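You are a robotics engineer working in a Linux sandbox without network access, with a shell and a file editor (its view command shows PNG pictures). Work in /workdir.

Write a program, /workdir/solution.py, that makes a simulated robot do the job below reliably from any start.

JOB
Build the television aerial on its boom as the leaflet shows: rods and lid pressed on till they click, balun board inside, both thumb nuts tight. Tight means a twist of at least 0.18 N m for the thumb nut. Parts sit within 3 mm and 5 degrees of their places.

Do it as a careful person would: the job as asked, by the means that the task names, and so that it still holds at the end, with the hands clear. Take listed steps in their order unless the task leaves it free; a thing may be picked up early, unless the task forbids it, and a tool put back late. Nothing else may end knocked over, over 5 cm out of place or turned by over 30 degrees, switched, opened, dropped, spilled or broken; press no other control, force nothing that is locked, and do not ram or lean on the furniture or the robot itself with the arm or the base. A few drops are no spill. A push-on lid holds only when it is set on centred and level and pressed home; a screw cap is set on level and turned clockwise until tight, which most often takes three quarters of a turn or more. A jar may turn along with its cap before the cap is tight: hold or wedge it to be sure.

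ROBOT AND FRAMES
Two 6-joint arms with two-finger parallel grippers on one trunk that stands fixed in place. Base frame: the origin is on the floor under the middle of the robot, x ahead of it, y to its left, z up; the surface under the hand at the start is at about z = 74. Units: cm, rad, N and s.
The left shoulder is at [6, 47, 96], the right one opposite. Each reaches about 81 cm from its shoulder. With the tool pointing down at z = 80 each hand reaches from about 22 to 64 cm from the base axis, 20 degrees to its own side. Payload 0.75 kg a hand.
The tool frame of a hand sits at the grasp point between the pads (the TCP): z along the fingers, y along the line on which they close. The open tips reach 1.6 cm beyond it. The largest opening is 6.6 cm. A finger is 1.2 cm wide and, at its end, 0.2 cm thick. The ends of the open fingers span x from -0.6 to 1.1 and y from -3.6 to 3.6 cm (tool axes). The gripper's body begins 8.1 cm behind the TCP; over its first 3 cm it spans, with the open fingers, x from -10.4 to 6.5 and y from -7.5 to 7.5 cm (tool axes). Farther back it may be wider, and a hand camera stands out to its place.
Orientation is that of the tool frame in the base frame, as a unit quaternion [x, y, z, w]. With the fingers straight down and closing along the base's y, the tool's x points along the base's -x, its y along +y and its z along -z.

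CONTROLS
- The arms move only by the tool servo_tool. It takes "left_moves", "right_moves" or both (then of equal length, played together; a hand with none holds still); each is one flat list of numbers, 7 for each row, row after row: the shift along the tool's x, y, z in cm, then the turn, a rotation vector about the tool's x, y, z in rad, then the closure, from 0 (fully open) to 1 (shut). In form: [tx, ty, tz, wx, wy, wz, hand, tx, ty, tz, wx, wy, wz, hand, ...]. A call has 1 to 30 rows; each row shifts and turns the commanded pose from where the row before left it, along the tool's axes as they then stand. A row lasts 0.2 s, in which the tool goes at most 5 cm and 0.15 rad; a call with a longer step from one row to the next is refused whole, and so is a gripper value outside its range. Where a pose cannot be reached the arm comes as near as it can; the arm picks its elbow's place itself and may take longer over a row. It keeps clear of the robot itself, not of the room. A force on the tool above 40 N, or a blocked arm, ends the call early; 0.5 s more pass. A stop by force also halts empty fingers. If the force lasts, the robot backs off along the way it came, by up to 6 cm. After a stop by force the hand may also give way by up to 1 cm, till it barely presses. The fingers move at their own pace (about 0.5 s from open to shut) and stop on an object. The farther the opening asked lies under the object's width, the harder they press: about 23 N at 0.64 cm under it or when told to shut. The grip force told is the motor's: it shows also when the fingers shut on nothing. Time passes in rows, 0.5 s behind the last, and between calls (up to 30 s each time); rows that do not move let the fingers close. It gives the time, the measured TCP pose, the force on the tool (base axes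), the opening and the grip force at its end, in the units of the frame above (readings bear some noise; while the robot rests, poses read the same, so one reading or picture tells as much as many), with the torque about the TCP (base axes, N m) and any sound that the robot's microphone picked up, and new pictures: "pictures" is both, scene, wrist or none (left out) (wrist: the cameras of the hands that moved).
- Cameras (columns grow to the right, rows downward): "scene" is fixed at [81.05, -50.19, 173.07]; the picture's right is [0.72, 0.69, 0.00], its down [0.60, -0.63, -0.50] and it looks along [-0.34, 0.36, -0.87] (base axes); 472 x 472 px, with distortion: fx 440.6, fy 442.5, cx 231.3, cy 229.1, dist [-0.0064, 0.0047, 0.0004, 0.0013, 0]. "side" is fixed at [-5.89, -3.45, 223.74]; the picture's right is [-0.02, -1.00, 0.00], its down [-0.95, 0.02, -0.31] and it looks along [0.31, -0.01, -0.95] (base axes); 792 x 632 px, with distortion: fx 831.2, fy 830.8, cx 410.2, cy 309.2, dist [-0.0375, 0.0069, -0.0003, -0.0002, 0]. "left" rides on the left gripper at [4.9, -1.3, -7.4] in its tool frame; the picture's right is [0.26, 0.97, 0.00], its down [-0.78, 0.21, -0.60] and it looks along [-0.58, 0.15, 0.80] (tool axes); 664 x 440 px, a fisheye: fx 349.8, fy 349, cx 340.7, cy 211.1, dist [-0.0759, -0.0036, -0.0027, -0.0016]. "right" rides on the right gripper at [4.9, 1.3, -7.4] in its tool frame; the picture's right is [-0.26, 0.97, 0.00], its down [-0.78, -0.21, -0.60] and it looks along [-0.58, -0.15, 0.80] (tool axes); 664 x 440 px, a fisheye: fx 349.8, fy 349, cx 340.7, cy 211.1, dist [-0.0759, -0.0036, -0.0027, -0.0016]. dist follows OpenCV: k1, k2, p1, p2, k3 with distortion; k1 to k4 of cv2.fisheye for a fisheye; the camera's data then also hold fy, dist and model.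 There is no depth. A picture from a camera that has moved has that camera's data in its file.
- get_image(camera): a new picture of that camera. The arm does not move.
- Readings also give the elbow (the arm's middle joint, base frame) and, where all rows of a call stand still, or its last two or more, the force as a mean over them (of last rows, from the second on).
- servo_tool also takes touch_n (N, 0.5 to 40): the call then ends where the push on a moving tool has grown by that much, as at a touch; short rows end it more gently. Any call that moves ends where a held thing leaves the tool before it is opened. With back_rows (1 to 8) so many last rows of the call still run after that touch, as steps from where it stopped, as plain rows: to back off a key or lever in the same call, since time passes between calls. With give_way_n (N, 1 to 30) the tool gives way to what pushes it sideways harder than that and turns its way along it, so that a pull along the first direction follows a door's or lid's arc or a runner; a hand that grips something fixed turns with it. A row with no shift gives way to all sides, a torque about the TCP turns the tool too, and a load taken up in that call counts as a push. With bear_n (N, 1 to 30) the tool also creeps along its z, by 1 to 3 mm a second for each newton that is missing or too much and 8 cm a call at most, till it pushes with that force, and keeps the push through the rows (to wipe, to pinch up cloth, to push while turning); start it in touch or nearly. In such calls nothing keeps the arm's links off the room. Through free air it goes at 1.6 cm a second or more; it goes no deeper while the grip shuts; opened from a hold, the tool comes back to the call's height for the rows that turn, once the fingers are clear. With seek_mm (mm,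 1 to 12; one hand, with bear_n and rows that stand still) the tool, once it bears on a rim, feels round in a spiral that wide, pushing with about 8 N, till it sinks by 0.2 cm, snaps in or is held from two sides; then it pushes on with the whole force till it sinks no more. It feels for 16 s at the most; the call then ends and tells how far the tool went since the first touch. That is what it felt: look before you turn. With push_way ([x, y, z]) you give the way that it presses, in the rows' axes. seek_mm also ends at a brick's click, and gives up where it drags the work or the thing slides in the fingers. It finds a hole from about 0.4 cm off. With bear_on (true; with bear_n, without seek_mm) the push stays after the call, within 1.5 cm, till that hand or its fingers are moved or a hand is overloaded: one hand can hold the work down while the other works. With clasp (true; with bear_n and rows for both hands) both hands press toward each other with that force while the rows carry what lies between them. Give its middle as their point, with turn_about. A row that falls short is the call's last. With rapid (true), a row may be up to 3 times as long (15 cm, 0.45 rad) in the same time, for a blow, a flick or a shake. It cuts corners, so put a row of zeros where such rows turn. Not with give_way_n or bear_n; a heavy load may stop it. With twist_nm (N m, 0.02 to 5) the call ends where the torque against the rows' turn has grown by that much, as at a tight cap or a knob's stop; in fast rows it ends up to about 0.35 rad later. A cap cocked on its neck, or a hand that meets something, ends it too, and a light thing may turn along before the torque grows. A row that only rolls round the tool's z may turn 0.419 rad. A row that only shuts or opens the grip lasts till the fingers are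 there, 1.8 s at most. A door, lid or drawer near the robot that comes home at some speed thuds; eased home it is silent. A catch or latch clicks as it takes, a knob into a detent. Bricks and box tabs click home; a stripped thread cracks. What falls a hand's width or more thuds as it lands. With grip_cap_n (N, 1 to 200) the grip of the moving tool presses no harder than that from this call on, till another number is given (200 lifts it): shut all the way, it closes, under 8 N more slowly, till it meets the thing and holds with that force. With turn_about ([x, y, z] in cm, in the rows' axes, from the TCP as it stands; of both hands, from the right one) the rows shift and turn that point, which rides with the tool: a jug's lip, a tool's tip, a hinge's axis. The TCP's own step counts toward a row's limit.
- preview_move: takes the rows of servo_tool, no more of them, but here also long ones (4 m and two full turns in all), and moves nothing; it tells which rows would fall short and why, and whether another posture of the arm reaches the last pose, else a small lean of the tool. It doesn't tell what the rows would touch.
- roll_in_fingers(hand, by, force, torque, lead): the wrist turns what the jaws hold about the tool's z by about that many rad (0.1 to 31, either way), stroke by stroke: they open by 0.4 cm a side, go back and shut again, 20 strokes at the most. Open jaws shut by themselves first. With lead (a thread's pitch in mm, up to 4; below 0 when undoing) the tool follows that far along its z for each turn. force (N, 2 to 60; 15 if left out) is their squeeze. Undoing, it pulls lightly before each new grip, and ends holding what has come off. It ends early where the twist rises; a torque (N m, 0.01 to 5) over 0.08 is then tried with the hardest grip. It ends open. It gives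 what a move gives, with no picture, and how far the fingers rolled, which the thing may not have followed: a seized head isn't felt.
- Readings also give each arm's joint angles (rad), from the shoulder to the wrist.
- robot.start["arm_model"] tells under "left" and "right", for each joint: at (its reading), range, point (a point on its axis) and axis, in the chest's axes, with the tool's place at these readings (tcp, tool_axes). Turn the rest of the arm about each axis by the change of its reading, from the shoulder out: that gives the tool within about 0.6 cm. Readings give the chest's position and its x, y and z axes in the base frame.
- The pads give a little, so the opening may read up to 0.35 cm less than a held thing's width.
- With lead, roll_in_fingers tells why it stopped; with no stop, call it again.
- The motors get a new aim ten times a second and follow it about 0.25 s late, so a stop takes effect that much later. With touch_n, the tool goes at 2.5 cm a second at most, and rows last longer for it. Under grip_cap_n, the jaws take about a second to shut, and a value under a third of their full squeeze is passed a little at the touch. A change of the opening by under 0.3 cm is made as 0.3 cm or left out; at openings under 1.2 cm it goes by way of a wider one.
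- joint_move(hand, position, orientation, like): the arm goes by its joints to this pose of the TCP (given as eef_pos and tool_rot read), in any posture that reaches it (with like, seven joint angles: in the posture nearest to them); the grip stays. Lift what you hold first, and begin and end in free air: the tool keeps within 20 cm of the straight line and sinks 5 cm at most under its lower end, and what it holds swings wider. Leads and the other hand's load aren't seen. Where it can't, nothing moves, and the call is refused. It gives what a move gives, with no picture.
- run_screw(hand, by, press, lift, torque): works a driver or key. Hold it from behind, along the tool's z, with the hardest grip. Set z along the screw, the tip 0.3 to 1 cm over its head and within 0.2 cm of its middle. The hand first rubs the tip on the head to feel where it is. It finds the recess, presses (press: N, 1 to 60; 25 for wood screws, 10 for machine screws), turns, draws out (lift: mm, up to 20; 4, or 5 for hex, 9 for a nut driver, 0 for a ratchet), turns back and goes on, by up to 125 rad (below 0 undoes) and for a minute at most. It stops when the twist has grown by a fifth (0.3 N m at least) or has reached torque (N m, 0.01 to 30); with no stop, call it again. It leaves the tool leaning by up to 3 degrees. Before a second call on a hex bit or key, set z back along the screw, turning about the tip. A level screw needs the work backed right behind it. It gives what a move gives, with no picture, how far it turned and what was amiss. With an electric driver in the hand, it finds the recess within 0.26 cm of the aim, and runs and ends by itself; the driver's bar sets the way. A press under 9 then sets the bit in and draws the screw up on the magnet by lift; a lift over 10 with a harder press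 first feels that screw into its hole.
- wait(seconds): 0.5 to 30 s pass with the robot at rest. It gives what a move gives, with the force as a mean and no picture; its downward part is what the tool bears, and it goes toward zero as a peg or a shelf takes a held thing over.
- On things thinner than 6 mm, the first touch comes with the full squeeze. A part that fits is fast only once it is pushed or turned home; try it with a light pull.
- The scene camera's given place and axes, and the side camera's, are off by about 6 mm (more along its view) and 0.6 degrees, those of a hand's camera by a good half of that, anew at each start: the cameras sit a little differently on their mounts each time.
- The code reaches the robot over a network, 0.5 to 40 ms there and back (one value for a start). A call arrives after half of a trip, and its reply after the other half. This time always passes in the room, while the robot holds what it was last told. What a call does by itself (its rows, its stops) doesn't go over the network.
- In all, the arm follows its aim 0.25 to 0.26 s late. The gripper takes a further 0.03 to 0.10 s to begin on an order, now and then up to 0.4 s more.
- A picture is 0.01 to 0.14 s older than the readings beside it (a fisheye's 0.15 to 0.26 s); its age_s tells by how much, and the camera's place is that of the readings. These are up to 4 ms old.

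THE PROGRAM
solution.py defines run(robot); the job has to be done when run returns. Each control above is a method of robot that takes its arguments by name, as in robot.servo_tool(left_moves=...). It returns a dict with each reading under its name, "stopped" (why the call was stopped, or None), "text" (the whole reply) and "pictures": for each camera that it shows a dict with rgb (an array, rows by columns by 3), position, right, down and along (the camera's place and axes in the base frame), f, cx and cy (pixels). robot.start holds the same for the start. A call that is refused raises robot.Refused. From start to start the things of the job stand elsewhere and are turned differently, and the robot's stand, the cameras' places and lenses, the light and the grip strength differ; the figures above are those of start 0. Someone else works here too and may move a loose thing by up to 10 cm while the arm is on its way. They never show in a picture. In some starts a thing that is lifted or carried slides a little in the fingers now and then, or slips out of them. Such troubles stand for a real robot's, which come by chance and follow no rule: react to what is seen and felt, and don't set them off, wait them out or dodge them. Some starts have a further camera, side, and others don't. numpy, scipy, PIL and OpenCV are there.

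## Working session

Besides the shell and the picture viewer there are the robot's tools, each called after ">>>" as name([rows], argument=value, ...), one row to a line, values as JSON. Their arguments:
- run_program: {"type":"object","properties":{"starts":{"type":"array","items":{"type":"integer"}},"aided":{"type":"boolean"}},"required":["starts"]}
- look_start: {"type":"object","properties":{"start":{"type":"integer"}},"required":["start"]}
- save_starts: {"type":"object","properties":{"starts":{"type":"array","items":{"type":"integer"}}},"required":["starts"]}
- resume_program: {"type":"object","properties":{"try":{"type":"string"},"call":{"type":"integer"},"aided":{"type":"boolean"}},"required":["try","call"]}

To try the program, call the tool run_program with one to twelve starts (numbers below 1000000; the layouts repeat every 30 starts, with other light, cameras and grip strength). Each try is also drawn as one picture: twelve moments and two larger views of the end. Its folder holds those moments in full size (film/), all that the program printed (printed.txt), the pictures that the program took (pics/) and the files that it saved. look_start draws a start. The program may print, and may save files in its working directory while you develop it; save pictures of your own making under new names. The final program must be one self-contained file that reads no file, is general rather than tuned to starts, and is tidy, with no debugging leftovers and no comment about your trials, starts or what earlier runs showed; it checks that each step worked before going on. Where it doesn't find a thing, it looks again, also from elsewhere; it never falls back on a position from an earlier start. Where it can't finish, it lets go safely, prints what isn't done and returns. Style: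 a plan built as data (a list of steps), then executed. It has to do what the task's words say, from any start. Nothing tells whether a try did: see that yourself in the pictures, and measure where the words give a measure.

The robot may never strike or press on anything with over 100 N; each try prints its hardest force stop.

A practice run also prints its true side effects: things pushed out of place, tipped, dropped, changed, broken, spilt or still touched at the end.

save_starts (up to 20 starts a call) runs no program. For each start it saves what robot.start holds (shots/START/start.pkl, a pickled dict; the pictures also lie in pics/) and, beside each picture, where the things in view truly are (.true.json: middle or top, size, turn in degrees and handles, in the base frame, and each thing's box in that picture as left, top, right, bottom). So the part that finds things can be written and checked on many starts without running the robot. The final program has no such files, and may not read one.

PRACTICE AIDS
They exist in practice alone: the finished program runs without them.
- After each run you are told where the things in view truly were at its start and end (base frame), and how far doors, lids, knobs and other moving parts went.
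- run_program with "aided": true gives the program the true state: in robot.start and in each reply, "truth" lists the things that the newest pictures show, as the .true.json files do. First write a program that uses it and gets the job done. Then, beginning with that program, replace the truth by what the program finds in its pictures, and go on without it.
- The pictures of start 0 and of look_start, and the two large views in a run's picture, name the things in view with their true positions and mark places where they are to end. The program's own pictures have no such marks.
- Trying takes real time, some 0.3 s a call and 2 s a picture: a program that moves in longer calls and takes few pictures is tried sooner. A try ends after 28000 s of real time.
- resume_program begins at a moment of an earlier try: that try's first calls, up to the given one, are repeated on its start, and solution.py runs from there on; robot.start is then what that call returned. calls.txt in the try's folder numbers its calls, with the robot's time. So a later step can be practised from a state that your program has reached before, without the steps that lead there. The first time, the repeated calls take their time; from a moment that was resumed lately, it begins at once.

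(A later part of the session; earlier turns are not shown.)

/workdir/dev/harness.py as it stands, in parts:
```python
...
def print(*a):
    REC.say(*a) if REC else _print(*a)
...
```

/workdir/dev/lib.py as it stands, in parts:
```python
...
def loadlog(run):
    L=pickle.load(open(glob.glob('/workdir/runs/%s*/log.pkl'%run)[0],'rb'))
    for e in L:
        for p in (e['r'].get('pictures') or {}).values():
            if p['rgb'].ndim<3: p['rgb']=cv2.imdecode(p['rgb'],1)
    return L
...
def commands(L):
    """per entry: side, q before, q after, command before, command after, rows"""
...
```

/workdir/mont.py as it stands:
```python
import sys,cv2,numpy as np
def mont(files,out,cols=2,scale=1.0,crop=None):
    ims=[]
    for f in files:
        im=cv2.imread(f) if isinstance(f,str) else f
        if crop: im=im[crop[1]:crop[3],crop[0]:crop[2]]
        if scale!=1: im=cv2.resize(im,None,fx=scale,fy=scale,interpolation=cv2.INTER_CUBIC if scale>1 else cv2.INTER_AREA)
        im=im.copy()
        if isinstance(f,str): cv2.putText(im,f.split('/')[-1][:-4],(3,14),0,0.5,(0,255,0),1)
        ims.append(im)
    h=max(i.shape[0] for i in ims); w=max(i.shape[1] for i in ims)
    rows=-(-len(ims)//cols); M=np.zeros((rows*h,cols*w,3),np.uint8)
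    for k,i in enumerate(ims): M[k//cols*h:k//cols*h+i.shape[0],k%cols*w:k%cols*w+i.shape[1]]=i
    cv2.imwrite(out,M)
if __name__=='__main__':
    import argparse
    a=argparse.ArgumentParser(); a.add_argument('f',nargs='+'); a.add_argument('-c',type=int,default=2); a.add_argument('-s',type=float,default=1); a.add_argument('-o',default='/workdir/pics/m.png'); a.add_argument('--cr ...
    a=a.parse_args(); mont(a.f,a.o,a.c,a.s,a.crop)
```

```bash
cd /workdir && cat src/j_work.py src/k_run.py dev/harness.py dev/lib.py dev/see.py dev/dry.py dev/plantest.py dev/main.py dev/m1.py
```

```text
# ------------------------------------------------------------------- the work

Step = namedtuple('Step', 'what kind seats fasten')


class Builder:
    """Carries out the steps of a plan: looks, plans the carries, does the first one, and looks again."""

    def __init__(self, robot, plan):
        self.robot, self.plan = robot, plan
        self.arms = [Arm(robot, side) for side in ('left', 'right')]
        self.wanted = {kind: sum(len(step.seats) for step in plan if step.kind is kind) for kind in KINDS}
        self.bench, self.active, self.held, self.hold, self.shunned = None, None, None, None, []

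    # Moving

    def park_pose(self, arm):
        return shifted(DOWN, [30, -arm.sign * 47, 105])

    def travel(self, arm, T, opening=None, space=None, first=()):
        """Takes the tool to T by a free route, which may begin with given postures; the other arm keeps away."""
        if self.active not in (None, arm):
            self.park()
        self.active = arm
        space, end = space or self.bench.space(but=self.held), arm.joints_for(T)
        load = self.held and (self.held.kind.shape, self.hold)
        width = round(float(arm.width if opening is None else max(opening, 0)), 1)
        if np.isnan(end).any():
            raise Setback('out of reach')
        route = space.route(arm, first[-1] if len(first) else arm.q, end, width, load)
        if route is None:
            raise Setback('no free way')
        if not len(first):
            arm.regain_step()
        if opening is not None:
            arm.closure = 1 - opening / OPENING
        if not arm.follow(list(first) + route):
            raise Setback(f'stopped on the way ({arm.reply["stopped"]})')

    def park(self):
        if self.active:
            self.travel(self.active, self.park_pose(self.active))
            self.active = None

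    # Finding the parts

    def survey(self):
        """Finds the board, learns each arm's errors from pictures of it, and finds the parts in the same pictures."""
        board, _ = find_board(View(self.robot.start['pictures']['scene']))
        self.bench, views = Bench(board), []
        for arm in self.arms[::-1]:
            self.travel(arm, self.park_pose(arm), OPENING, self.bench.sky)
            self.active = None
        for arm in self.arms:
            own = []
            for aside, ahead, heading, distance in SURVEY:
                T = self.bench.vantage(arm, carry(board, [arm.sign * aside, ahead, 0]), heading, distance)
                if T is not None:
                    self.travel(arm, T, OPENING, self.bench.sky)
                    own.append(self.bench.picture(arm))
            self.bench.calibrate(arm, own)
            views += own
            self.travel(arm, self.park_pose(arm), OPENING, self.bench.sky)
            self.active = None
        self.seek_missing(views, self.bench.take_stock(views, self.missing()))

    def missing(self):
        short = {kind: n - sum(p.kind is kind for p in self.bench.parts) for kind, n in self.wanted.items()}
        return {kind: n for kind, n in short.items() if n > 0}

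    def seek_missing(self, views, hints, most=16):
        """Looks for parts that are unaccounted for: at the hinted places first, then wherever least has been seen."""
        bench = self.bench
        spots = np.array([(x, y, 0) for x in np.arange(-50, 51, 2) for y in np.arange(-21, 20, 2)], float)
        nearness = np.exp(-(norm(spots[:, None] - spots) / 8) ** 2)
        worth = 0.3 ** bench.sightings(views, spots)
        for _ in range(most):
            if not self.missing():
                return
            for hint in hints:
                worth += 10 * np.exp(-(norm(carry(bench.board, spots) - hint) / 7) ** 2)
            spot = spots[(nearness @ worth).argmax()]
            target, fresh = carry(bench.board, spot), []
            arm = min(self.arms, key=lambda a: norm(a.shoulder - target))
            for heading in (-20, 100):
                T = bench.vantage(arm, target, heading, 29)
                if T is not None:
                    self.travel(arm, T, OPENING, bench.sky if bench.sky.clearance(hand_solid(OPENING), arm.tool) > 1 else None)
                    fresh.append(bench.look(arm))
            worth *= 0.3 ** bench.sightings(fresh, spots) * np.where(norm(spots - spot) < 6, 0.3, 1)
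            hints = []
            if fresh:
                bench.take_stock(fresh, self.missing(), np.clip(spot[:2] + [[-20], [20]], *WORK_AREA))

    def clear_doubts(self):
        doubted = [p for p in self.bench.parts if p.doubted]
        self.bench.parts = [p for p in self.bench.parts if not p.doubted]
        self.seek_missing([], [p.T[:3, 3] for p in doubted])

    # Taking and setting down

    def pick(self, part, hop):
        arm, grasp, bench = hop.arm, hop.grasp, self.bench
        space, around = bench.space(), bench.space(but=part)
        back = part.T @ grasp.T @ pose(-4.5 * Z)
        if not space.free(arm, arm.joints_for(back[None]), 0.6, grasp.opening):
            back = back @ pose(2 * Z)
        self.travel(arm, back, grasp.opening)
        before = part.T
        if not bench.place_exactly(part, bench.look(arm)):
            raise Setback(f'the {part.kind.name} is not where it lay')
        T = part.T @ grasp.T
        far, turned = gap(before @ grasp.T, T)
        if far > 1.5 or turned > 12 * DEG:
            raise Setback(f'the {part.kind.name} lies differently')
        if not around.free(arm, arm.joints_for(T[None]), 0.05, grasp.opening):
            self.shunned.append((arm, T))
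            raise Setback(f'no room at the {part.kind.name}')
        short = T @ pose(-2.0 * Z)
        arm.line(short, 2)
        arm.settle(short, 0.15, 2)
        if arm.line(T) and arm.settle(T):
            arm.set_opening(0)
            if abs(arm.width - grasp.width + 0.1) < 0.35:
                self.held, self.hold = part, inv(grasp.T @ exp6(log6(inv(T) @ arm.tool) * [1, 0, 1, 0, 1, 0]))
                return
        self.shunned.append((arm, T))
        self.let_go(arm, grasp.opening)
        raise Setback(f'missed the {part.kind.name}')

    def carry_over(self, arm, target, offset):
        """Lifts the held part and brings it near the target; looks at how it is held and where the hand truly is."""
        part, space = self.held, self.bench.space(but=self.held)
        way = space.way_out(arm, arm.tool, round(float(arm.width), 1), (part.kind.shape, self.hold))
        lift = arm.joints_for(shifted(arm.tool, np.outer([1, 2], Z if way is None else way)))
        self.travel(arm, shifted(target @ inv(self.hold), offset), first=lift[~np.isnan(lift[:, 0])])
        return self.check_hold(arm)

    def check_hold(self, arm):
        part, view = self.held, self.bench.picture(arm)
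        find = self.bench.find_hold(arm, view, part.kind, self.hold) if arm.width > 0.2 else None
        if find is None:
            raise Setback(f'lost sight of the {part.kind.name} in the hand')
        self.hold, part.T = find.T, arm.tool @ find.T
        self.bench.look(arm, view, part)

    def let_go(self, arm, opening):
        """Opens the fingers and draws them back."""
        arm.set_opening(opening)
        self.held = None
        arm.line(arm.tool @ pose(-2.5 * Z), 1.5)

    def set_down(self, part, hop):
        arm, space = hop.arm, self.bench.space(but=part)
        way = space.way_out(arm, hop.target @ hop.grasp.T, hop.grasp.width, (part.kind.shape, self.hold))
        self.carry_over(arm, hop.target, 2 * (Z if way is None else way))
        T = hop.target @ inv(self.hold)
        if not space.free(arm, arm.joints_for(T[None]), 0, hop.grasp.opening):
            T = shifted(hop.target @ hop.grasp.T, 0)
            T = raised(T, BOARD_TOP - carry(T @ self.hold, part.kind.shape.corners)[:, 2].min())
        arm.line(raised(T, 0.05))
        arm.settle(T, 0.15, 2)
        part.T = shifted(hop.target, ((arm.tool @ self.hold)[:3, 3] - hop.target[:3, 3]) * [1, 1, 0])
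        self.let_go(arm, hop.grasp.opening)

    # Fitting

    def fit_on(self, part, hop, fasten):
        arm, seat, kind = hop.arm, hop.target, part.kind
        self.carry_over(arm, seat, (kind.depth + 0.7) * Z)
        fasten(self, arm, seat)
        part.T, part.fitted = seat, True

    def press_on(self, arm, seat):
        kind = self.held.kind
        T = seat @ inv(self.hold)
        arm.line(raised(T, kind.depth - 0.1))
        arm.settle(raised(T, kind.depth - 0.1), 0.07, 5)
        off = lambda: mm(log6(inv(seat) @ arm.tool @ self.hold))
        print('above', off())
        arm.line(raised(T, 0.2), 0.5)
        print('down', off(), arm.force)
        for force in (3, 7, 12, 18, 25):
            height = (arm.tool @ self.hold)[2, 3] - seat[2, 3]
            arm.press(raised(T, height - 0.1), force, carry(self.hold, 1.4 * Z))
            print(force, off(), arm.reply[arm.side + '_mean force'], [l for l in arm.reply['text'].split('\n') if not l.startswith(('left', 'right', 'chest', 't:'))])
        arm.press(arm.tool, 0, carry(self.hold, 1.4 * Z))
        self.check_hold(arm)
        print('seen', off())
        self.let_go(arm, arm.width + 0.9)

    # Steps

    def open_seats(self, step):
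        seats = [self.bench.board @ pose(seat) for seat in step.seats]
        return [T for T in seats if not any(p.fitted and p.kind is step.kind and gap(p.T, T)[0] < 1 for p in self.bench.parts)]

    def advance(self, step):
        """Does the first carry of the best chain that brings one more of the step's parts to its seat."""
        bench = self.bench
        loose, space = bench.loose(step.kind), bench.space()
        chain = loose and plan_harder(self.arms, step.kind, [(p.T, bench.space(but=p)) for p in loose],
                                      [(T, space) for T in self.open_seats(step)], space, self.shunned)
        if not chain:
            raise Setback(f'no way to bring a {step.kind.name} to its place')
        part, hop = loose[chain.first], chain.hops[0]
        self.pick(part, hop)
        if len(chain.hops) > 1:
            self.set_down(part, hop)
        else:
            self.fit_on(part, hop, step.fasten)

    def complete(self, step):
        setbacks = 0
        while self.open_seats(step):
            try:
                self.clear_doubts()
                self.advance(step)
            except Setback as setback:
                print(f'{step.what}: {setback}')
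                setbacks += 1
                if setbacks > 3 or self.held:
                    return False
        return True


PLAN = [
    Step('press on the four short rods', SHORT_ROD, [(x, 0, 7.3) for x in HOLES[:4]], Builder.press_on),
    Step('press on the four long rods', LONG_ROD, [(x, 0, 7.3) for x in HOLES[4:]], Builder.press_on),
    Step('set the dipole on its stud', DIPOLE, [(12.5, 0, 7.4)], Builder.press_on),
    Step("tighten the dipole's thumb nut", NUT, [(STUDS[0], 0, 9.16)], Builder.press_on),
    Step('lay the balun board in', BALUN, [(12.5, 0, 9.1)], Builder.press_on),
    Step('press on the lid', LID, [(12.5, 0, 9.47)], Builder.press_on),
    Step('set the reflector on its stud', REFLECTOR, [(21.4, 0, 3.4)], Builder.press_on),
    Step("tighten the reflector's thumb nut", NUT, [(STUDS[1], 0, 9.3)], Builder.press_on),
]


def run(robot):
    builder = Builder(robot, PLAN)
    builder.survey()
    for number, step in enumerate(PLAN):
        if not builder.complete(step):
            print('Not done:', '; '.join(left.what for left in PLAN[number:]))
            break
    builder.park()


# ---- development harness
import pickle, time, io, os, traceback
np.set_printoptions(suppress=True, linewidth=200, precision=2)
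class Rec:
    """robot proxy that logs every call"""
    def __init__(s, robot):
        s._r = robot; s.start = robot.start; s.Refused = robot.Refused; s.log = [dict(call='start', args={}, r=robot.start, notes=[])]; s.offset = 0; s.states = {}
    def __getattr__(s, name):
        f = getattr(s._r, name)
        def g(**kw):
            t = time.time(); r = f(**kw); s.log.append(dict(call=name, args=kw, r=r, notes=[], real=time.time() - t)); return r
        return g
    @property
    def n(s): return s.offset + len(s.log) - 1
    def note(s, **kw): s.log[-1]['notes'].append(kw)
    def say(s, *a): s.note(say=' '.join(str(x) for x in a))
    def save(s):
        L = []
        for e in s.log:
            r = dict(e['r']); 
            if r.get('pictures'): r['pictures'] = {k: dict(p, rgb=cv2.imencode('.png', p['rgb'])[1]) for k, p in r['pictures'].items()}
            L.append(dict(e, r=r))
        pickle.dump(L, open('log.pkl', 'wb')); pickle.dump(s.states, open('states.pkl', 'wb'))
        with open('trace.txt', 'w') as f:
            for i, e in enumerate(s.log):
                r = e['r']
                if r.get('stopped'): f.write('%d %.0f STOP %s\n' % (i + s.offset, r.get('t', 0), r['stopped']))
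                for k in r:
                    if 'sound' in k or 'hear' in k: f.write('%d %.0f SOUND %s %s\n' % (i + s.offset, r.get('t', 0), k, r[k]))
                for n in e['notes']:
                    if 'say' in n: f.write('%d %.0f %s\n' % (i + s.offset, r.get('t', 0), n['say']))
REC = None
KIND = {k.name: k for k in KINDS}
def snapshot(b):
    return pickle.loads(pickle.dumps(dict(arms=[{k: v for k, v in a.__dict__.items() if k not in ('robot', 'reply')} for a in b.arms], board=b.bench.board,
        parts=[dict(p.__dict__, kind=p.kind.name) for p in b.bench.parts], active=b.active and b.arms.index(b.active),
        held=b.held and b.bench.parts.index(b.held), hold=b.hold)))
def restore(robot, s):
    b = Builder.__new__(Builder); b.robot, b.plan, b.shunned = robot, PLAN, []
    b.wanted = {kind: sum(len(step.seats) for step in PLAN if step.kind is kind) for kind in KINDS}
    b.arms = []
    for d in s['arms']:
        a = Arm.__new__(Arm); a.__dict__.update(pickle.loads(pickle.dumps(d))); a.robot, a.reply = robot, getattr(robot, 'start', None); b.arms.append(a)
    b.bench = Bench(s['board'])
    for d in s['parts']:
        p = Part(KIND[d['kind']], d['T']); p.__dict__.update(dict(d, kind=p.kind)); b.bench.parts.append(p)
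    b.active = None if s['active'] is None else b.arms[s['active']]
    b.held = None if s['held'] is None else b.bench.parts[s['held']]; b.hold = s['hold']
    return b
def hook(cls, name, before=None, after=None):
    static = isinstance(cls.__dict__[name], staticmethod); f = getattr(cls, name)
    def g(*a, **kw):
        c = before(*a, **kw) if before and REC else None
        r = f(*a, **kw)
        if after and REC: after(r, c, *a, **kw)
        return r
    setattr(cls, name, staticmethod(g) if static else g)
def mm(d): return '[%s|%s]' % (' '.join('%.1f' % (10 * x) for x in d[:3]), ' '.join('%.1f' % (x / DEG) for x in d[3:]))
def lean(T): return int(angle(T[:3, 2], -Z) / DEG)
def keep(b, **kw): REC.states[REC.n] = dict(snapshot(b), **kw)
def _pick(b, part, hop): REC.say('PICK', part.kind.name, hop.arm.side, 'at', part.T[:2, 3].round(), 'lean', lean(part.T @ hop.grasp.T), lean(hop.target @ hop.grasp.T), 'w', hop.grasp.width, 'to', hop.target[:3, 3].round())
def _reg(r, c, bench, arm, view, others=(), seed=0):
    if others: REC.note(view=arm.side, camera=view.camera, things=[(p.kind.name, p.T) for p in bench.parts], board=bench.board, seat=arm.seat, q=view.q); d = log6(inv(c) @ view.camera); (norm(d[:3]) > .3 or norm(d[3:]) > .6 * DEG) and REC.say('  reg', int(r), mm(d))
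def _exact(r, c, bench, part, view):
    f = refine(part.kind, part.T, [view], bench.board, bench.things(part)); REC.note(part=(part.kind.name, part.T)); REC.say('  exact', r, mm(log6(inv(c) @ part.T)), 'sup %.2f fill %.2f n %d' % (f.support, f.fill, f.edges))
def _hold(r, c, arm, view, kind, hold):
    REC.note(hold=(kind.name, hold if r is None else r.T), hold0=hold); REC.say('  hold', None if r is None else mm(log6(inv(pose(FINGERTIP)) @ r.T @ inv(hold) @ pose(FINGERTIP))) + ' sup %.2f fill %.2f n %d' % (r.support, r.fill, r.edges), 'w', arm.width)
def _settle(r, c, arm, T, *a, **k): REC.note(settle=(REC.n - c, log6(inv(T) @ arm.tool)))
hook(Builder, 'pick', _pick); hook(Builder, 'advance', lambda b, step: keep(b, at='advance'))
hook(Builder, 'check_hold', lambda b, arm: keep(b, at='hold'))
hook(Bench, 'register', lambda bench, arm, view, *a, **k: arm.camera_at(view.q), _reg)
hook(Bench, 'place_exactly', lambda bench, part, view: part.T, _exact); hook(Bench, 'find_hold', None, _hold)
hook(Arm, 'settle', lambda *a, **k: REC.n, _settle)
hook(Bench, 'take_stock', None, lambda r, c, bench, *a, **k: REC.say('stock', len(bench.parts)))
hook(Bench, 'calibrate', None, lambda r, c, bench, arm, views: REC.say('calibrated', arm.side, int(r), len(views), arm.error[:3], arm.error[ZEROS] / DEG))
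_print = print
def print(*a):
    REC.say(*a) if REC else _print(*a)
def harness(robot, main, resume=None):
    global REC
    REC = Rec(robot)
    try:
        if resume:
            REC.offset = resume[1]; main(restore(REC, pickle.load(open('/workdir/runs/%s/states.pkl' % resume[0], 'rb'))[resume[1]]))
        else: main(REC)
    except BaseException: REC.say(traceback.format_exc()); _print(traceback.format_exc()[-600:])
    finally: REC.save()
import sys,glob,json; sys.path.append('/workdir')
for _f in sorted(glob.glob('/workdir/src/*.py'))+['/workdir/dev/harness.py']: exec(compile(open(_f).read(),_f,'exec'))
from mont import mont
def loadlog(run):
    L=pickle.load(open(glob.glob('/workdir/runs/%s*/log.pkl'%run)[0],'rb'))
    for e in L:
        for p in (e['r'].get('pictures') or {}).values():
            if p['rgb'].ndim<3: p['rgb']=cv2.imdecode(p['rgb'],1)
    return L
def loadstart(k): return pickle.load(open('/workdir/shots/%d/start.pkl'%k,'rb'))
def truth(k):
    T={}
    for c in('scene','side','left','right'):
        for t in json.load(open('/workdir/shots/%d/pics/000_%s.true.json'%(k%30,c)))['things']: T[json.dumps({a:b for a,b in t.items() if 'box' not in a},sort_keys=True)]=t
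    return list(T.values())
def big(rgb,s=2,g=0.75): return cv2.resize((255*(rgb[:,:,::-1]/255.)**g).astype(np.uint8),None,fx=s,fy=s,interpolation=cv2.INTER_CUBIC)
def dots(im,uv,s,col=(0,255,0),r=6):
    for u in (np.asarray(uv)+0.5)*s-0.5:
        if np.abs(u).max()<5000: cv2.circle(im,(int(round(u[0]*8)),int(round(u[1]*8))),r,col,-1,cv2.LINE_AA,3)
    return im
def commands(L):
    """per entry: side, q before, q after, command before, command after, rows"""
    K={s:Kinematics(L[0]['r'],s) for s in('left','right')}; C={s:K[s].read_pose(L[0]['r']) for s in K}; Q={s:K[s].inverse(C[s]) for s in K}; out=[]
    for i,e in enumerate(L):
        for s in K:
            c0=K[s].inverse(C[s]); n=0
            if e['call']=='joint_move' and e['args']['hand']==s: C[s]=pose(e['args']['position'],Rotation.from_quat(e['args']['orientation']).as_matrix()); n=-1
            elif s+'_moves' in e['args']:
                for r in np.reshape(e['args'][s+'_moves'],(-1,7)): C[s]=C[s]@exp6(r[:6]); n+=1
            if n:
                q=K[s].inverse(K[s].read_pose(e['r'])); out.append(dict(i=i,side=s,q0=Q[s],q=q,c0=c0,c=K[s].inverse(C[s]),n=n,F=e['r'][s+'_ft_force'],M=e['r'][s+'_wrist_torque'],K=K[s])); Q[s]=q
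    return out
def logviews(L):
    out=[]
    for p,e in zip(L,L[1:]):
        for n in e['notes']:
            if 'view' in n:
                s=n['view']; v=View(e['r']['pictures'][s]); v.side=s; v.width=p['r'][s+'_width']; v.reply=p['r']; v.wild=n.get('wild'); out.append(v)
    return out
def overlay(v,things,s=1.0,g=0.7,col=(0,255,0),im=None,camera=None):
    if im is None: im=big(v.rgb,s,g)
    cam=Belief(v.camera if camera is None else camera); S=[Sight(v,cam,sh,Belief(T)) for sh,T in things]
    for x in S: dots(im,edge_points(x,S)[3],s,col)
    return im
def shown(e,s=1.0,g=0.75,crop=None,things=True):
    """overlay of what the program believed in a logged picture"""
    N={}
    for n in e['notes']: N.update(n)
    side=N.get('view') or list(e['r']['pictures'])[0]; v=View(e['r']['pictures'][side]); im=big(v.rgb,s,g)
    if 'camera' in N and things:
        th=[(BOARD,N['board']),(BOOM,N['board'])]+[(KIND[k].shape,T) for k,T in N['things'] if not('hold' in N and norm(T[:3,3]-N['camera'][:3,3])<14 and k==N['hold'][0] and T[2,3]>76.3)]
        overlay(v,th,s,im=im,camera=N['camera'])
        if 'part' in N: overlay(v,[(KIND[N['part'][0]].shape,N['part'][1])],s,col=(0,255,255),im=im,camera=N['camera'])
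        if 'hold' in N: overlay(v,[(KIND[N['hold'][0]].shape,N['hold'][1])],s,col=(255,0,255),im=im,camera=N['seat'])
    if crop: im=im[int(crop[1]*s):int(crop[3]*s),int(crop[0]*s):int(crop[2]*s)]
    return im
# see.py RUN call,call,... [scale] [cols] [crop x0,y0,x1,y1] [raw]
exec(open('/workdir/dev/lib.py').read())
L=loadlog(sys.argv[1]); off=int(os.environ.get('OFF',0)); s=float(sys.argv[3]) if len(sys.argv)>3 else 1
crop=list(map(int,sys.argv[5].split(','))) if len(sys.argv)>5 and ',' in sys.argv[5] else None
ims=[]
for i in map(int,sys.argv[2].split(',')):
    im=shown(L[i-off],s,crop=crop,things='raw' not in sys.argv).copy(); cv2.putText(im,str(i),(5,20),0,0.6,(255,255,255),2); ims.append(im)
mont(ims,'/workdir/pics/m.png',int(sys.argv[4]) if len(sys.argv)>4 else 2)
# dry run: kinematic robot, true layout, perfect perception
__name__='x'; exec(open('/workdir/dev/plantest.py').read())
class Robot:
    class Refused(Exception): pass
    def __init__(s,k):
        s.start=loadstart(k); s.r=dict(s.start); s.K={h:Kinematics(s.start,h) for h in('left','right')}; s.T={h:s.K[h].read_pose(s.start) for h in s.K}; s.t=0; s.w={h:6.6 for h in s.K}
    def rep(s):
        r=dict(s.r,t=s.t,**{h+'_mean force':[0,0,0] for h in s.T})
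        for h in s.T:
            q=s.K[h].inverse(s.T[h]); q=q+SAG*s.K[h].loads(q); T=s.K[h].forward(q); r[h+'_width']=s.w[h]
            r[h+'_eef_pos']=T[:3,3].tolist(); r[h+'_tool_rot']=Rotation.from_matrix(T[:3,:3]).as_quat().tolist(); r[h+'_joint angles']=np.insert(q,2,0).tolist()
        return r
    def servo_tool(s,**kw):
        for h in s.T:
            if h+'_moves' in kw:
                R=np.reshape(kw[h+'_moves'],(-1,7)); assert 0<len(R)<=30 and np.isfinite(R).all(); s.t+=0.2*len(R)+0.5
                for r in R: assert np.linalg.norm(r[:3])<=5 and (np.linalg.norm(r[3:6])<=0.15 or norm(r[:5])==0) and 0<=r[6]<=1,r; s.T[h]=s.T[h]@exp6(r[:6])
                s.w[h]=max(6.6*(1-r[6]),W[0] if r[6]==1 else 0)
        return s.rep()
    def joint_move(s,hand,position,orientation,like=None): s.T[hand]=pose(position,Rotation.from_quat(orientation).as_matrix()); s.t+=.7; return s.rep()
    def roll_in_fingers(s,**kw): return s.rep()
    def get_image(s,camera): return dict(pictures={camera:s.start['pictures'][camera]})
FRICTION=FRICTION*0; W=[0]
hook(Builder,'pick'); _p=Builder.pick
def pick(b,part,hop): W[0]=hop.grasp.width; _p(b,part,hop)
Builder.pick=pick
Bench.calibrate=lambda *a:0; Bench.picture=staticmethod(lambda arm:arm.stand_still()); Bench.look=lambda s,arm,view=None,held=None:view or arm.stand_still(); Bench.sightings=lambda s,v,spots:0*spots[:,0]; Bench.place_exactly=lambda *a:True; Bench.find_hold=staticmethod(lambda arm,view,kind,hold:Find(hold,1,1,1))
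for k in map(int,sys.argv[1:]):
    B,P=layout(k); find_board=lambda v:(B,1)
    def stock(s,*a): s.parts=[Part(p[0],p[1]) for p in P]; return []
    Bench.take_stock=stock; r=Robot(k); t=time.time(); out=[]; print=lambda *a:out.append(' '.join(map(str,a))) if isinstance(a[0],str) and a[0] not in('seen','above','down') else 0
    run(r); _print(k,'sim %.0f cpu %.0f'%(r.t,time.time()-t),[o[:90] for o in out[:3]],flush=True)
exec(open('/workdir/dev/lib.py').read())
NAME={'reflector grid':REFLECTOR,'dipole':DIPOLE,'dipole lid':LID,'balun board':BALUN,'thumb nut':NUT,'short director rod':SHORT_ROD,'long director rod':LONG_ROD}
def layout(k):
    tr=truth(k); b=[t for t in tr if 'job board' in t['name']][0]; B=shifted(turn(Z,b['yaw']*DEG),b['centre']+0.4*Z); parts=[]
    for t in tr:
        if t['name'] not in NAME: continue
        kind=NAME[t['name']]; tilt=t['tilt']; yaw=t['yaw']*DEG
        if 45<tilt<135:
            if kind is NUT: yaw+=np.pi
            elif 'rod' in kind.name and tilt==90: yaw+=3.5*DEG
            R=turn(Z,yaw)@turn(Y,np.pi/2)
        else: R=turn(Z,yaw)@turn(Y,np.pi*(tilt>135))
        c=np.array(t['centre']); T=shifted(R,c-carry(R,kind.shape.centre)); T=raised(T,max(0,-(lambda p:(p[:,2]-ground(p)).min())(carry(inv(B)@T,kind.shape.corners))))
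        parts.append([kind,T,False])
    return B,parts
def steps():
    return [(SHORT_ROD,[(x,0,BOOM_TOP-1.4) for x in HOLES[:4]]),(LONG_ROD,[(x,0,BOOM_TOP-1.4) for x in HOLES[4:]]),(DIPOLE,[(12.5,0,7.4)]),(NUT,[(17,0,9.16)]),(BALUN,[(12.5,0,9.1)]),(LID,[(12.5,0,9.47)]),(REFLECTOR,[(21.4,0,3.4)]),(NUT,[(25.7,0,9.3)])]
if __name__=='__main__':
  t=time.time(); print([(k.name,len(k.grasps),len(k.shape.cloud)) for k in KINDS],time.time()-t)
  show=lambda hops:','.join(h.arm.side[0].upper()+'%d'%round(angle((h.source@h.grasp.T)[:3,2],-Z)/DEG/10)+'%d'%round(angle((h.target@h.grasp.T)[:3,2],-Z)/DEG/10) for h in hops)
  for k in map(int,sys.argv[1:]):
    B,parts=layout(k); S=loadstart(k); arms=[Kinematics(S,s) for s in('left','right')]; out=''; t0=time.time(); n=0
    sp=lambda but=None,more=[]: Space(B,[(BOOM,B)]+[(p[0].shape,p[1]) for p in parts if p is not but]+more)
    ST=steps(); built=lambda i:[(kd.shape,B@pose(p)) for kd,ps in ST[:i] for p in ps]
    for p in sorted(parts,key=lambda p:-abs(carry(inv(B),p[1][:3,3])[1])):
        i=max(j for j,s in enumerate(ST) if s[0] is p[0]); kind=p[0]; rest=[(o[0].shape,o[1]) for o in parts if any(s[0] is o[0] for s in ST[i+1:])]
        future=Space(B,[(BOOM,B)]+built(i+(len(ST[i][1])>1))+rest); gs=Space(B,[(BOOM,B)]+built(i)); goals=[(B@pose(g),gs) for g in ST[i][1]]
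        r=plan_hops(arms,kind,[(p[1],future)],goals,future)
        if r is not None and r.cost<11.5*len(r.hops)+3: continue
        r2=plan_harder(arms,kind,[(p[1],sp(p))],goals,sp(p,built(i+(len(ST[i][1])>1))))
        if r2 is None: out+=' [%s%s stuck %s]'%(kind.name[:3],p[1][:2,3].round(),r is None)
        elif len(r2.hops)>1 and (r is None or r2.cost<r.cost-3): out+=' [%s %s]'%(kind.name[:3],show(r2.hops[:1])); p[1]=r2.hops[0].target; n+=1
    out+=' %.0fs'%(time.time()-t0)
    for kind,places in ST:
        goals=[B@pose(p) for p in places]; out+=' |'+kind.name[:3]
        while goals:
            src=[p for p in parts if p[0] is kind and not p[2]]; t=time.time(); s=sp()
            r=plan_harder(arms,kind,[(p[1],sp(p)) for p in src],[(g,s) for g in goals],s) if src else None
            if r is None: out+=' FAIL%s'%[p[1][:2,3].round().tolist() for p in src]; break
            i,hops,_=r; n+=len(hops); out+=' '+show(hops)+('(%.0fs)'%(time.time()-t) if time.time()-t>2 else '')
            src[i][1:]=hops[-1].target,True; goals=[g for g in goals if gap(g,hops[-1].target)[0]>0.1]
    print(k,'hops',n,'%.0fs'%(time.time()-t0),out,flush=True)
_run = run
def run(robot): harness(robot, _run)
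def run(robot):
    def main(robot):
        b = Builder(robot, PLAN); b.survey(); b.complete(PLAN[0]); keep(b, at='end')
    harness(robot, main)
```

```bash
cd /workdir && cut -c1-220 runs/013_start1/trace.txt | head -100; echo ------; cut -c1-200 runs/013_start11/trace.txt | head -120
```

```text
18 40 calibrated left 1388 6 [-1.12  1.13 -0.12] [-0.95 -0.03  0.07  5.03 -0.29  1.38]
33 79 calibrated right 1460 6 [-1.63  0.36  0.28] [ 0.04  0.79  0.02 -0.17 -1.59  2.39]
34 86 stock 13
38 105 stock 13
43 118 stock 13
48 130 stock 13
52 140 stock 13
57 152 stock 13
61 163 stock 13
66 175 stock 13
70 185 stock 13
75 198 stock 13
79 209 stock 13
84 221 stock 14
84 221 PICK short rod left at [25.  4.] lean 49 39 w 2.6 to [33. 43. 75.]
87 232   exact True [1.0 2.1 0.1|1.5 -10.4 0.0] sup 0.74 fill 0.89 n 145
95 247   hold [0.5 -0.1 -0.2|0.2 1.1 -0.4] sup 0.64 fill 0.62 n 157 w 2.53
99 252 PICK short rod left at [33. 43.] lean 0 0 w 1.8 to [45. 29. 82.]
101 257   exact True [-1.2 1.4 26.6|-168.0 3.3 -0.6] sup 0.61 fill 0.92 n 127
101 257 press on the four short rods: the short rod lies differently
101 257 PICK short rod right at [ 34. -40.] lean 36 49 w 2.6 to [32.  3. 75.]
104 264   exact True [-1.1 -0.5 -0.3|-0.4 2.5 0.1] sup 0.88 fill 0.78 n 146
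111 277   hold [0.2 0.2 0.9|-0.1 0.5 -0.1] sup 0.90 fill 0.72 n 125 w 2.51
116 283 PICK short rod left at [31.  3.] lean 0 0 w 1.8 to [45. 29. 82.]
119 292   exact True [-0.0 0.9 0.2|0.6 0.1 0.1] sup 0.92 fill 0.57 n 120
126 302   hold [-0.4 -0.0 0.4|-0.3 -0.4 -1.0] sup 0.75 fill 0.69 n 135 w 1.68
132 306 above [0.7 -1.5 17.2|-0.1 0.1 -0.1]
133 308 down [-0.2 0.1 3.5|0.1 -0.1 0.2] [ 0.7 -1.5  6.4]
134 310 3 [-0.2 0.0 3.1|0.1 -0.1 0.2] [1.43, -0.58, 9.59] []
135 311 7 [-0.0 0.3 3.0|0.2 -0.2 0.1] [-0.42, 0.3, 11.86] []
136 312 SOUND heard snap
136 312 12 [0.1 -0.0 2.1|0.2 -0.0 0.1] [-0.39, 0.8, 16.94] ['heard: snap']
137 314 18 [0.2 -0.0 2.1|0.2 -0.1 0.1] [-0.15, 0.99, 20.02] []
138 315 25 [-0.1 0.1 2.0|0.1 -0.1 0.2] [-0.66, 1.3, 26.53] []
140 317   hold [-0.4 0.1 0.2|-0.4 -0.1 -0.5] sup 0.79 fill 0.76 n 137 w 1.68
140 317 seen [-0.1 0.1 1.2|0.3 0.4 0.5]
142 319 PICK short rod right at [39. -5.] lean 49 39 w 2.6 to [32.  3. 75.]
145 327   exact True [0.9 0.5 -0.5|0.2 -0.8 0.3] sup 0.75 fill 0.76 n 153
154 340   hold [1.0 -0.1 4.8|0.1 4.8 -0.2] sup 0.78 fill 0.65 n 159 w 2.51
159 351 PICK short rod left at [32.  2.] lean 0 0 w 1.8 to [45. 24. 82.]
162 360   exact True [-16.6 9.7 10.1|37.8 84.5 -37.0] sup 0.83 fill 0.69 n 138
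162 360 press on the four short rods: the short rod lies differently
162 360 PICK short rod right at [30.  3.] lean 10 9 w 2.6 to [36. -7. 76.]
165 366   exact False [0.0 0.0 0.0|0.0 0.0 0.0] sup 0.00 fill 0.00 n 0
165 366 press on the four short rods: the short rod is not where it lay
166 369 STOP stopped in row 8 (right hand): the force on the tool passed its limit at 40 N (the readings are from after the stop); the commanded pose is now the measured one
166 369 press on the four short rods: stopped on the way (stopped in row 8 (right hand): the force on the tool passed its limit at 40 N (the readings are from after the stop); the commanded pose is now the measured one)
------
18 41 calibrated left 1454 6 [-1.39 -0.11  0.09] [ 0.66  0.23  0.15 -2.92  0.62 -2.06]
33 81 calibrated right 1347 6 [-1.54 -0.38  0.23] [-0.33  0.91 -0.26  1.84  0.42  0.25]
34 87 stock 12
38 105 stock 13
43 118 stock 13
48 130 stock 13
53 143 stock 13
58 155 stock 13
63 168 stock 13
67 179 stock 13
72 191 stock 13
77 203 stock 14
77 203 PICK short rod left at [33. 28.] lean 40 49 w 2.6 to [32.  2. 75.]
79 212   exact True [1.6 -0.2 0.1|0.5 0.0 1.1] sup 0.78 fill 0.63 n 134
89 226   hold [-0.9 -0.0 2.6|-0.1 2.2 0.1] sup 0.85 fill 0.71 n 114 w 2.5
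94 231 PICK short rod left at [32.  2.] lean 0 0 w 1.8 to [44. 28. 82.]
96 237   exact True [-1.7 -0.1 0.0|0.6 -0.2 -0.6] sup 0.86 fill 0.67 n 117
102 246   hold [-0.8 -0.0 4.9|-0.4 -1.0 -1.3] sup 0.79 fill 0.76 n 122 w 1.67
105 248 above [0.6 -0.5 17.1|-0.3 -0.0 0.0]
106 250 down [-0.5 -0.0 3.3|-0.2 0.1 -0.0] [-0.1 -1.3  1.1]
107 251 3 [-0.4 0.1 1.5|-0.0 -0.0 0.0] [0.75, -0.51, 6.94] []
108 252 7 [-0.3 0.4 1.4|0.1 -0.1 0.0] [-0.88, 0.44, 11.18] []
109 254 SOUND heard snap
109 254 12 [-0.3 -0.0 0.3|0.1 0.1 -0.1] [-0.35, 0.35, 14.78] ['heard: snap']
110 255 18 [-0.2 0.1 0.5|0.1 0.1 -0.1] [-2.13, 1.29, 19.87] []
111 257 25 [-0.4 -0.0 0.1|0.1 0.1 -0.1] [-0.63, 0.6, 23.94] []
113 259   hold [-0.7 0.1 -0.0|-0.3 0.1 -0.5] sup 0.83 fill 0.75 n 126 w 1.67
113 259 seen [-0.2 0.4 0.2|-0.1 0.4 0.4]
115 262 PICK short rod right at [ 32. -40.] lean 35 49 w 2.6 to [31.  5. 75.]
118 270   exact True [-2.8 0.1 0.5|-0.6 4.0 0.1] sup 0.75 fill 0.80 n 157
124 282   hold [-1.2 -0.1 3.4|0.3 0.8 -0.3] sup 0.89 fill 0.83 n 112 w 2.5
129 288 PICK short rod left at [31.  5.] lean 0 0 w 1.8 to [44. 14. 82.]
132 296   exact True [-1.4 0.9 0.2|-0.1 -0.1 0.2] sup 0.80 fill 0.69 n 113
140 308   hold [0.8 0.2 2.4|-0.2 -0.1 -0.7] sup 0.69 fill 0.82 n 134 w 1.67
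143 311 above [-0.3 -0.1 17.4|-0.1 0.0 0.2]
144 312 down [0.2 -0.4 2.7|0.1 -0.1 0.1] [1.2 0.  1.4]
145 314 3 [0.2 -0.4 1.1|0.1 -0.1 -0.0] [0.91, -0.81, 5.77] []
146 315 7 [0.2 -0.5 1.0|0.1 -0.1 -0.0] [-2.2, 1.41, 9.88] []
147 316 SOUND heard snap
147 316 12 [0.2 -0.4 0.0|-0.1 -0.0 -0.0] [-1.05, 0.76, 14.27] ['heard: snap']
148 318 18 [0.2 -0.2 -0.2|0.0 -0.1 -0.0] [0.35, -0.45, 21.81] []
149 319 25 [0.6 -0.3 -0.8|0.1 -0.1 -0.2] [0.77, -0.81, 25.81] []
151 321   hold [-0.2 -0.0 -0.2|-0.1 -0.0 -0.5] sup 0.73 fill 0.84 n 135 w 1.67
151 321 seen [0.4 -0.6 -0.9|0.2 -0.1 0.3]
153 324 PICK short rod right at [ 32. -13.] lean 40 49 w 2.6 to [31.  5. 75.]
156 335   exact False [0.0 0.0 0.0|0.0 0.0 0.0] sup 0.58 fill 0.38 n 154
156 335 press on the four short rods: the short rod is not where it lay
160 347 stock 14
160 347 PICK short rod right at [ 32. -15.] lean 7 9 w 1.8 to [32.  2. 75.]
163 357   exact False [0.0 0.0 0.0|0.0 0.0 0.0] sup 0.52 fill 0.35 n 118
163 357 press on the four short rods: the short rod is not where it lay
167 368 stock 13
171 381 stock 13
176 393 stock 13
181 406 stock 13
186 419 stock 13
190 429 stock 13
194 441 stock 13
199 453 stock 13
203 464 stock 14
203 464 PICK short rod left at [33. 14.] lean 9 9 w 2.6 to [34.  3. 76.]
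206 473   exact True [1.1 -0.1 0.5|0.1 -1.0 -0.3] sup 0.77 fill 0.82 n 147
216 488   hold [0.4 -0.2 0.6|0.3 1.3 -0.5] sup 0.82 fill 0.91 n 137 w 2.5
220 492 PICK short rod left at [34.  3.] lean 49 39 w 2.6 to [33. 22. 75.]
223 501   exact True [0.1 -1.2 -0.7|-0.3 -0.8 -0.2] sup 0.86 fill 0.88 n 141
230 513   hold None w 2.48
230 513 press on the four short rods: lost sight of the short rod in the hand
```

View /workdir/start0/pics/000_side.png

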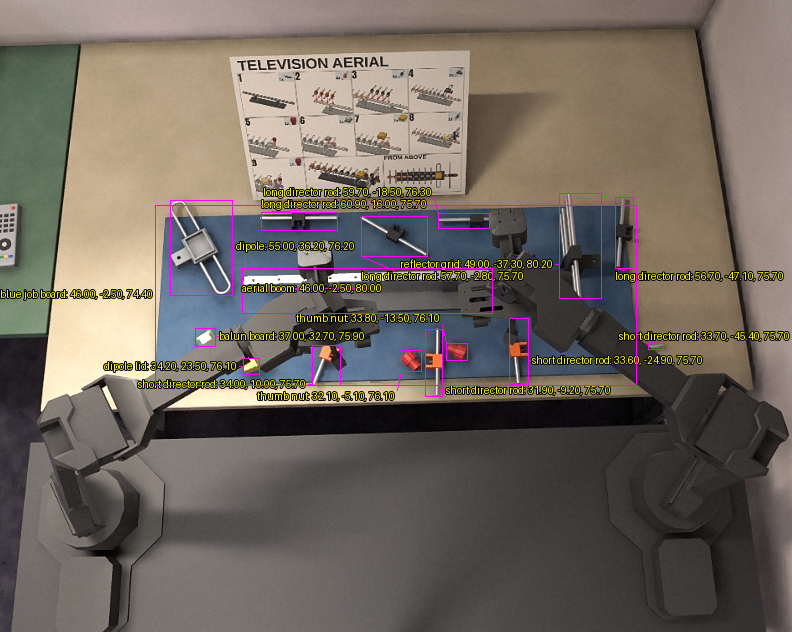

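```bash
cd /workdir && export OMP_NUM_THREADS=1 && python3 - <<'E'
import re
s=open('dev/lib.py').read()
s=s.replace("""glob.glob('/workdir/runs/%s*/log.pkl'%run)[0]""","""(glob.glob('/workdir/runs/%s/log.pkl'%run) or glob.glob('/workdir/runs/%s*/log.pkl'%run))[0]""")
open('dev/lib.py','w').write(s)
E
python3 dev/see.py 013_start1 87,95,101,154,162,165 1 2; ls runs/013_start1 runs/013_start1/film; cat runs/013_start1/printed.txt | tail -5
```

```text
runs/013_start1:
calls.txt
film
film.png
log.pkl
pics
printed.txt
solution.py
states.pkl
trace.txt

runs/013_start1/film:
00_0s.png
01_19s.png
02_47s.png
03_66s.png
04_86s.png
05_117s.png
06_143s.png
07_185s.png
08_220s.png
09_260s.png
10_326s.png
11_369s.png
```

View /workdir/pics/m.png

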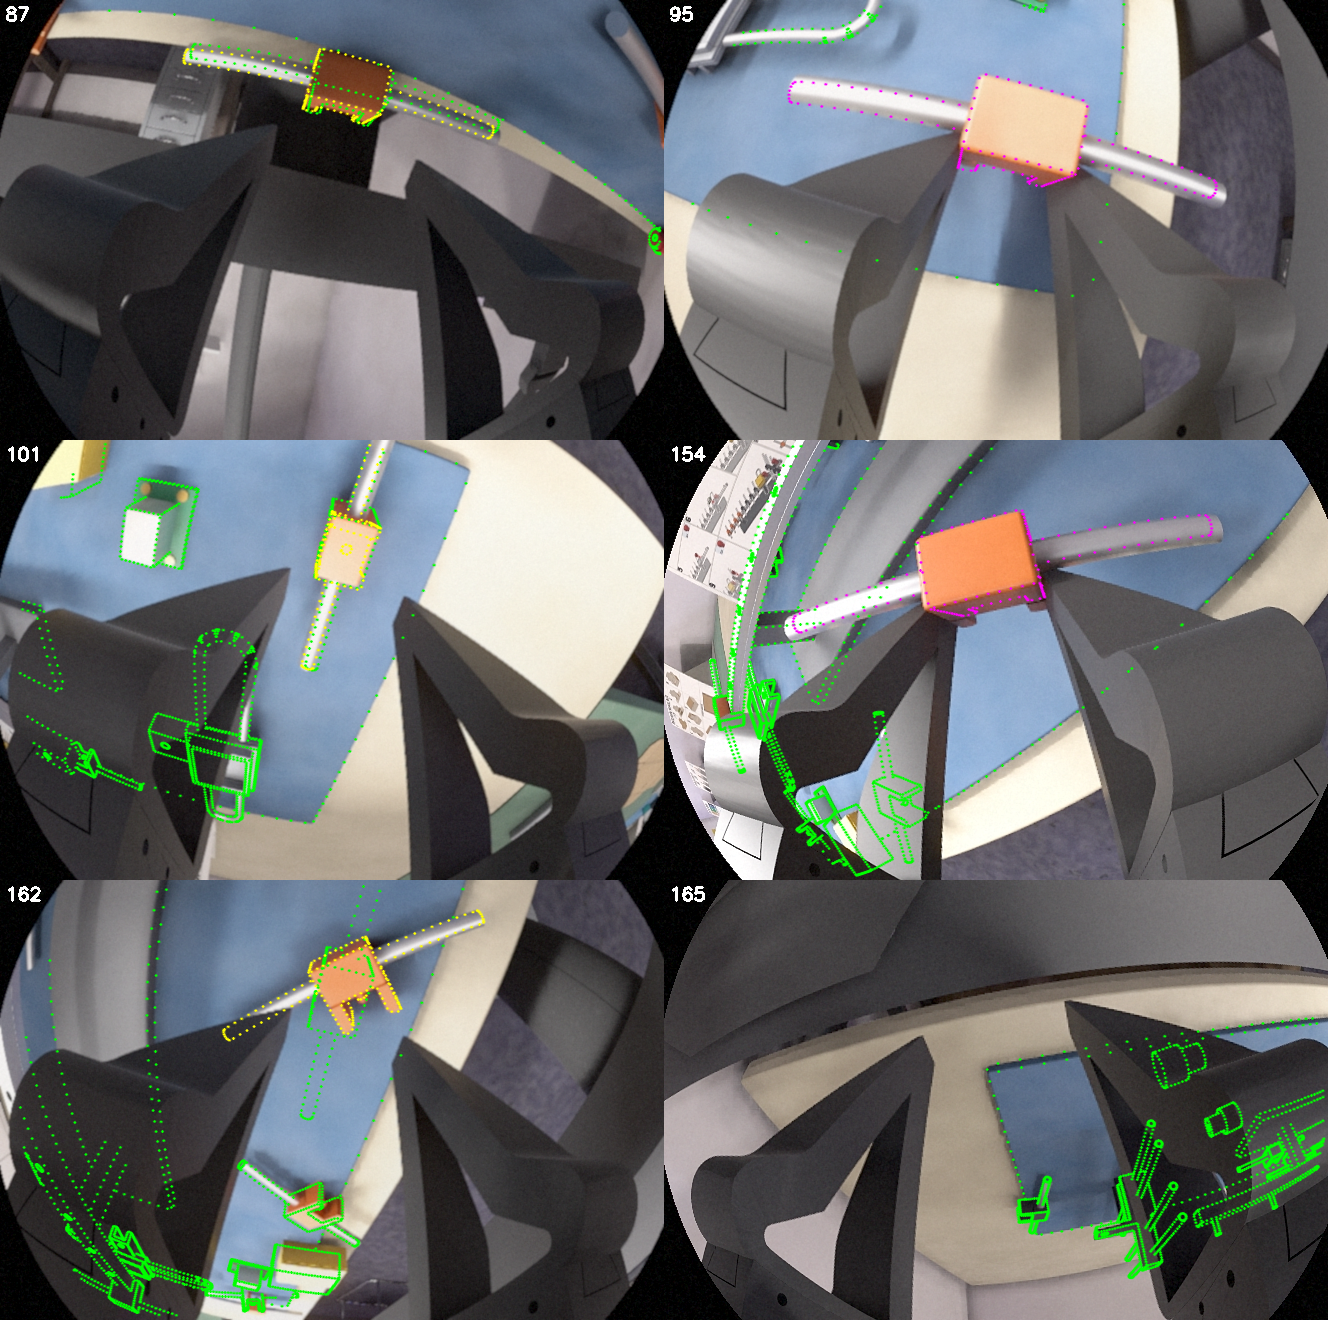

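```bash
cd /workdir && export OMP_NUM_THREADS=1 && python3 - <<'E'
exec(open('/workdir/dev/lib.py').read())
L=loadlog('013_start1')
for c in commands(L):
    if 152<=c['i']<=166: print(c['i'],c['side'],c['n'],'cmd',c['c'],'q',np.delete(L[c['i']]['r'][c['side']+'_joint angles'],2),c['F'],L[c['i']]['r'][c['side']+'_width'])
for i in (163,164,165): print(i,L[i]['call'],L[i]['r']['text'][:700])
E
```

```text
152 right 1 cmd [ 1.18  0.77  1.65 -1.29  0.83  2.11] q [ 1.18  0.78  1.65 -1.28  0.83  2.12] [1.1, 1.0, 2.7] 2.51
153 right 28 cmd [ 1.31  0.82  1.35 -0.87  0.98 -1.33] q [ 1.31  0.74  1.45 -0.91  0.99 -0.69] [0.8, -4.1, 1.1] 2.51
154 right 1 cmd [ 1.31  0.82  1.35 -0.87  0.98 -1.33] q [ 1.31  0.74  1.45 -0.91  0.99 -0.69] [0.6, -3.9, 0.9] 2.51
155 right 11 cmd [ 1.3   0.85  1.31 -0.77  0.96 -1.42] q [ 1.3   0.75  1.44 -0.85  0.91 -0.73] [-0.7, -2.3, 4.4] 2.51
156 right 11 cmd [ 1.3   0.85  1.31 -0.77  0.96 -1.42] q [ 1.3   0.74  1.45 -0.86  0.91 -0.69] [-0.9, -5.4, 4.4] 2.51
157 right 12 cmd [ 1.3   0.86  1.3  -0.76  0.96 -1.42] q [ 1.3   0.75  1.44 -0.86  0.91 -0.68] [-0.8, -3.4, 4.2] 2.51
158 right 1 cmd [ 1.3   0.86  1.3  -0.76  0.96 -1.42] q [ 1.3   0.75  1.44 -0.85  0.92 -0.69] [-0.7, -3.5, 3.2] 4.01
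159 right 8 cmd [ 1.34  0.66  1.47 -0.83  0.95 -0.7 ] q [ 1.36  0.59  1.62 -0.95  0.98  0.07] [2.1, 3.7, -2.1] 4.01
160 right 22 cmd [-0.02 -0.36  1.95  0.    1.55 -0.06] q [ 0.5  -0.57  2.86 -0.09  0.68  0.45] [1.7, 2.1, -1.2] 4.01
161 left 16 cmd [ 1.06  0.76  1.16 -0.09  1.21  2.59] q [ 1.06  0.77  1.17 -0.09  1.21  2.58] [-3.0, 5.1, 0.4] 3.18
162 left 1 cmd [ 1.06  0.76  1.16 -0.09  1.21  2.59] q [ 1.06  0.77  1.17 -0.09  1.21  2.58] [-2.5, 4.9, 0.9] 3.18
163 left 16 cmd [ 0.07 -0.37  1.96 -0.1   1.54  0.03] q [ 0.09 -0.35  1.96 -0.1   1.54  0.04] [3.2, -1.0, 1.2] 3.18
164 right 17 cmd [0.99 0.81 1.1  0.2  1.18 1.71] q [ 0.5  -0.57  2.86 -0.09  0.68  0.45] [0.6, 1.4, -0.1] 4.01
165 right 1 cmd [0.99 0.81 1.1  0.2  1.18 1.71] q [ 0.5  -0.57  2.86 -0.09  0.68  0.45] [1.0, 2.0, -0.2] 4.01
166 right 17 cmd [-0.02 -0.34  1.94 -0.    1.55 -0.06] q [-0.51 -0.28  2.17  0.35  1.09 -1.31] [3.4, -1.1, 0.7] 4.01
163 servo_tool t: 364.9
left_eef_pos: [31.21, 46.7, 105.25]
left_tool_rot: [0.025, 0.998, 0.05, 0.002]
left_ft_force: [3.2, -1.0, 1.2]
left_wrist_torque: [-0.01, -0.05, 0.03]
left_width: 3.18
left_grip_force: 0.1
left_joint angles: [0.091, -0.354, 0.0, 1.96, -0.099, 1.538, 0.042]
left_elbow: [1.2, 47.41, 126.22]
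right_eef_pos: [19.4, -40.89, 84.97]
right_tool_rot: [-0.058, 0.994, 0.011, 0.087]
right_ft_force: [0.0, 1.5, -0.2]
right_wrist_torque: [-0.04, -0.02, -0.02]
right_width: 4.01
right_grip_force: 0.1
right_joint angles: [0.503, -0.569, 0.0, 2.862, -0.087, 0.682, 0.449]
right_elbow: [-3.69, -52.4, 124.48]
left joints allow a turn about the tool's z of: [2.967, -2.967]
chest position: [-0.01, -0.0, 96.
164 servo_tool t: 365.6
left_eef_pos: [31.19, 46.73, 105.22]
left_tool_rot: [0.027, 0.998, 0.05, 0.001]
left_ft_force: [3.1, -0.9, 0.8]
left_wrist_torque: [0.08, 0.01, 0.06]
left_width: 3.18
left_grip_force: 0.1
left_joint angles: [0.089, -0.354, 0.0, 1.962, -0.099, 1.538, 0.038]
left_elbow: [1.2, 47.41, 126.22]
right_eef_pos: [19.4, -40.89, 84.97]
right_tool_rot: [-0.058, 0.994, 0.011, 0.087]
right_ft_force: [0.6, 1.4, -0.1]
right_wrist_torque: [0.02, -0.01, 0.0]
right_width: 4.01
right_grip_force: 0.0
right_joint angles: [0.503, -0.569, 0.0, 2.862, -0.087, 0.682, 0.449]
right_elbow: [-3.82, -52.41, 124.49]
right hand out of reach, approached as far as the arm can: row 1 (row 1: the arm would meet the rob
165 servo_tool t: 366.4
left_eef_pos: [31.18, 46.73, 105.21]
left_tool_rot: [0.027, 0.998, 0.05, 0.001]
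left_ft_force: [2.1, -1.3, 1.3]
left_mean force: [2.53, -0.99, 0.92]
left_wrist_torque: [0.06, 0.0, 0.06]
left_width: 3.18
left_grip_force: 0.1
left_joint angles: [0.089, -0.354, 0.0, 1.962, -0.099, 1.538, 0.038]
left_elbow: [1.2, 47.41, 126.22]
right_eef_pos: [19.39, -40.89, 84.96]
right_tool_rot: [-0.058, 0.994, 0.011, 0.087]
right_ft_force: [1.0, 2.0, -0.2]
right_mean force: [0.49, 1.42, -0.57]
right_wrist_torque: [0.0, -0.02, -0.07]
right_width: 4.01
right_grip_force: 0.1
right_joint angles: [0.503, -0.569, 0.0, 2.862, -0.087, 0.682, 0.449]
right_elbow: [-3.82, -52.41, 124.49]
right joints allow a tu
```

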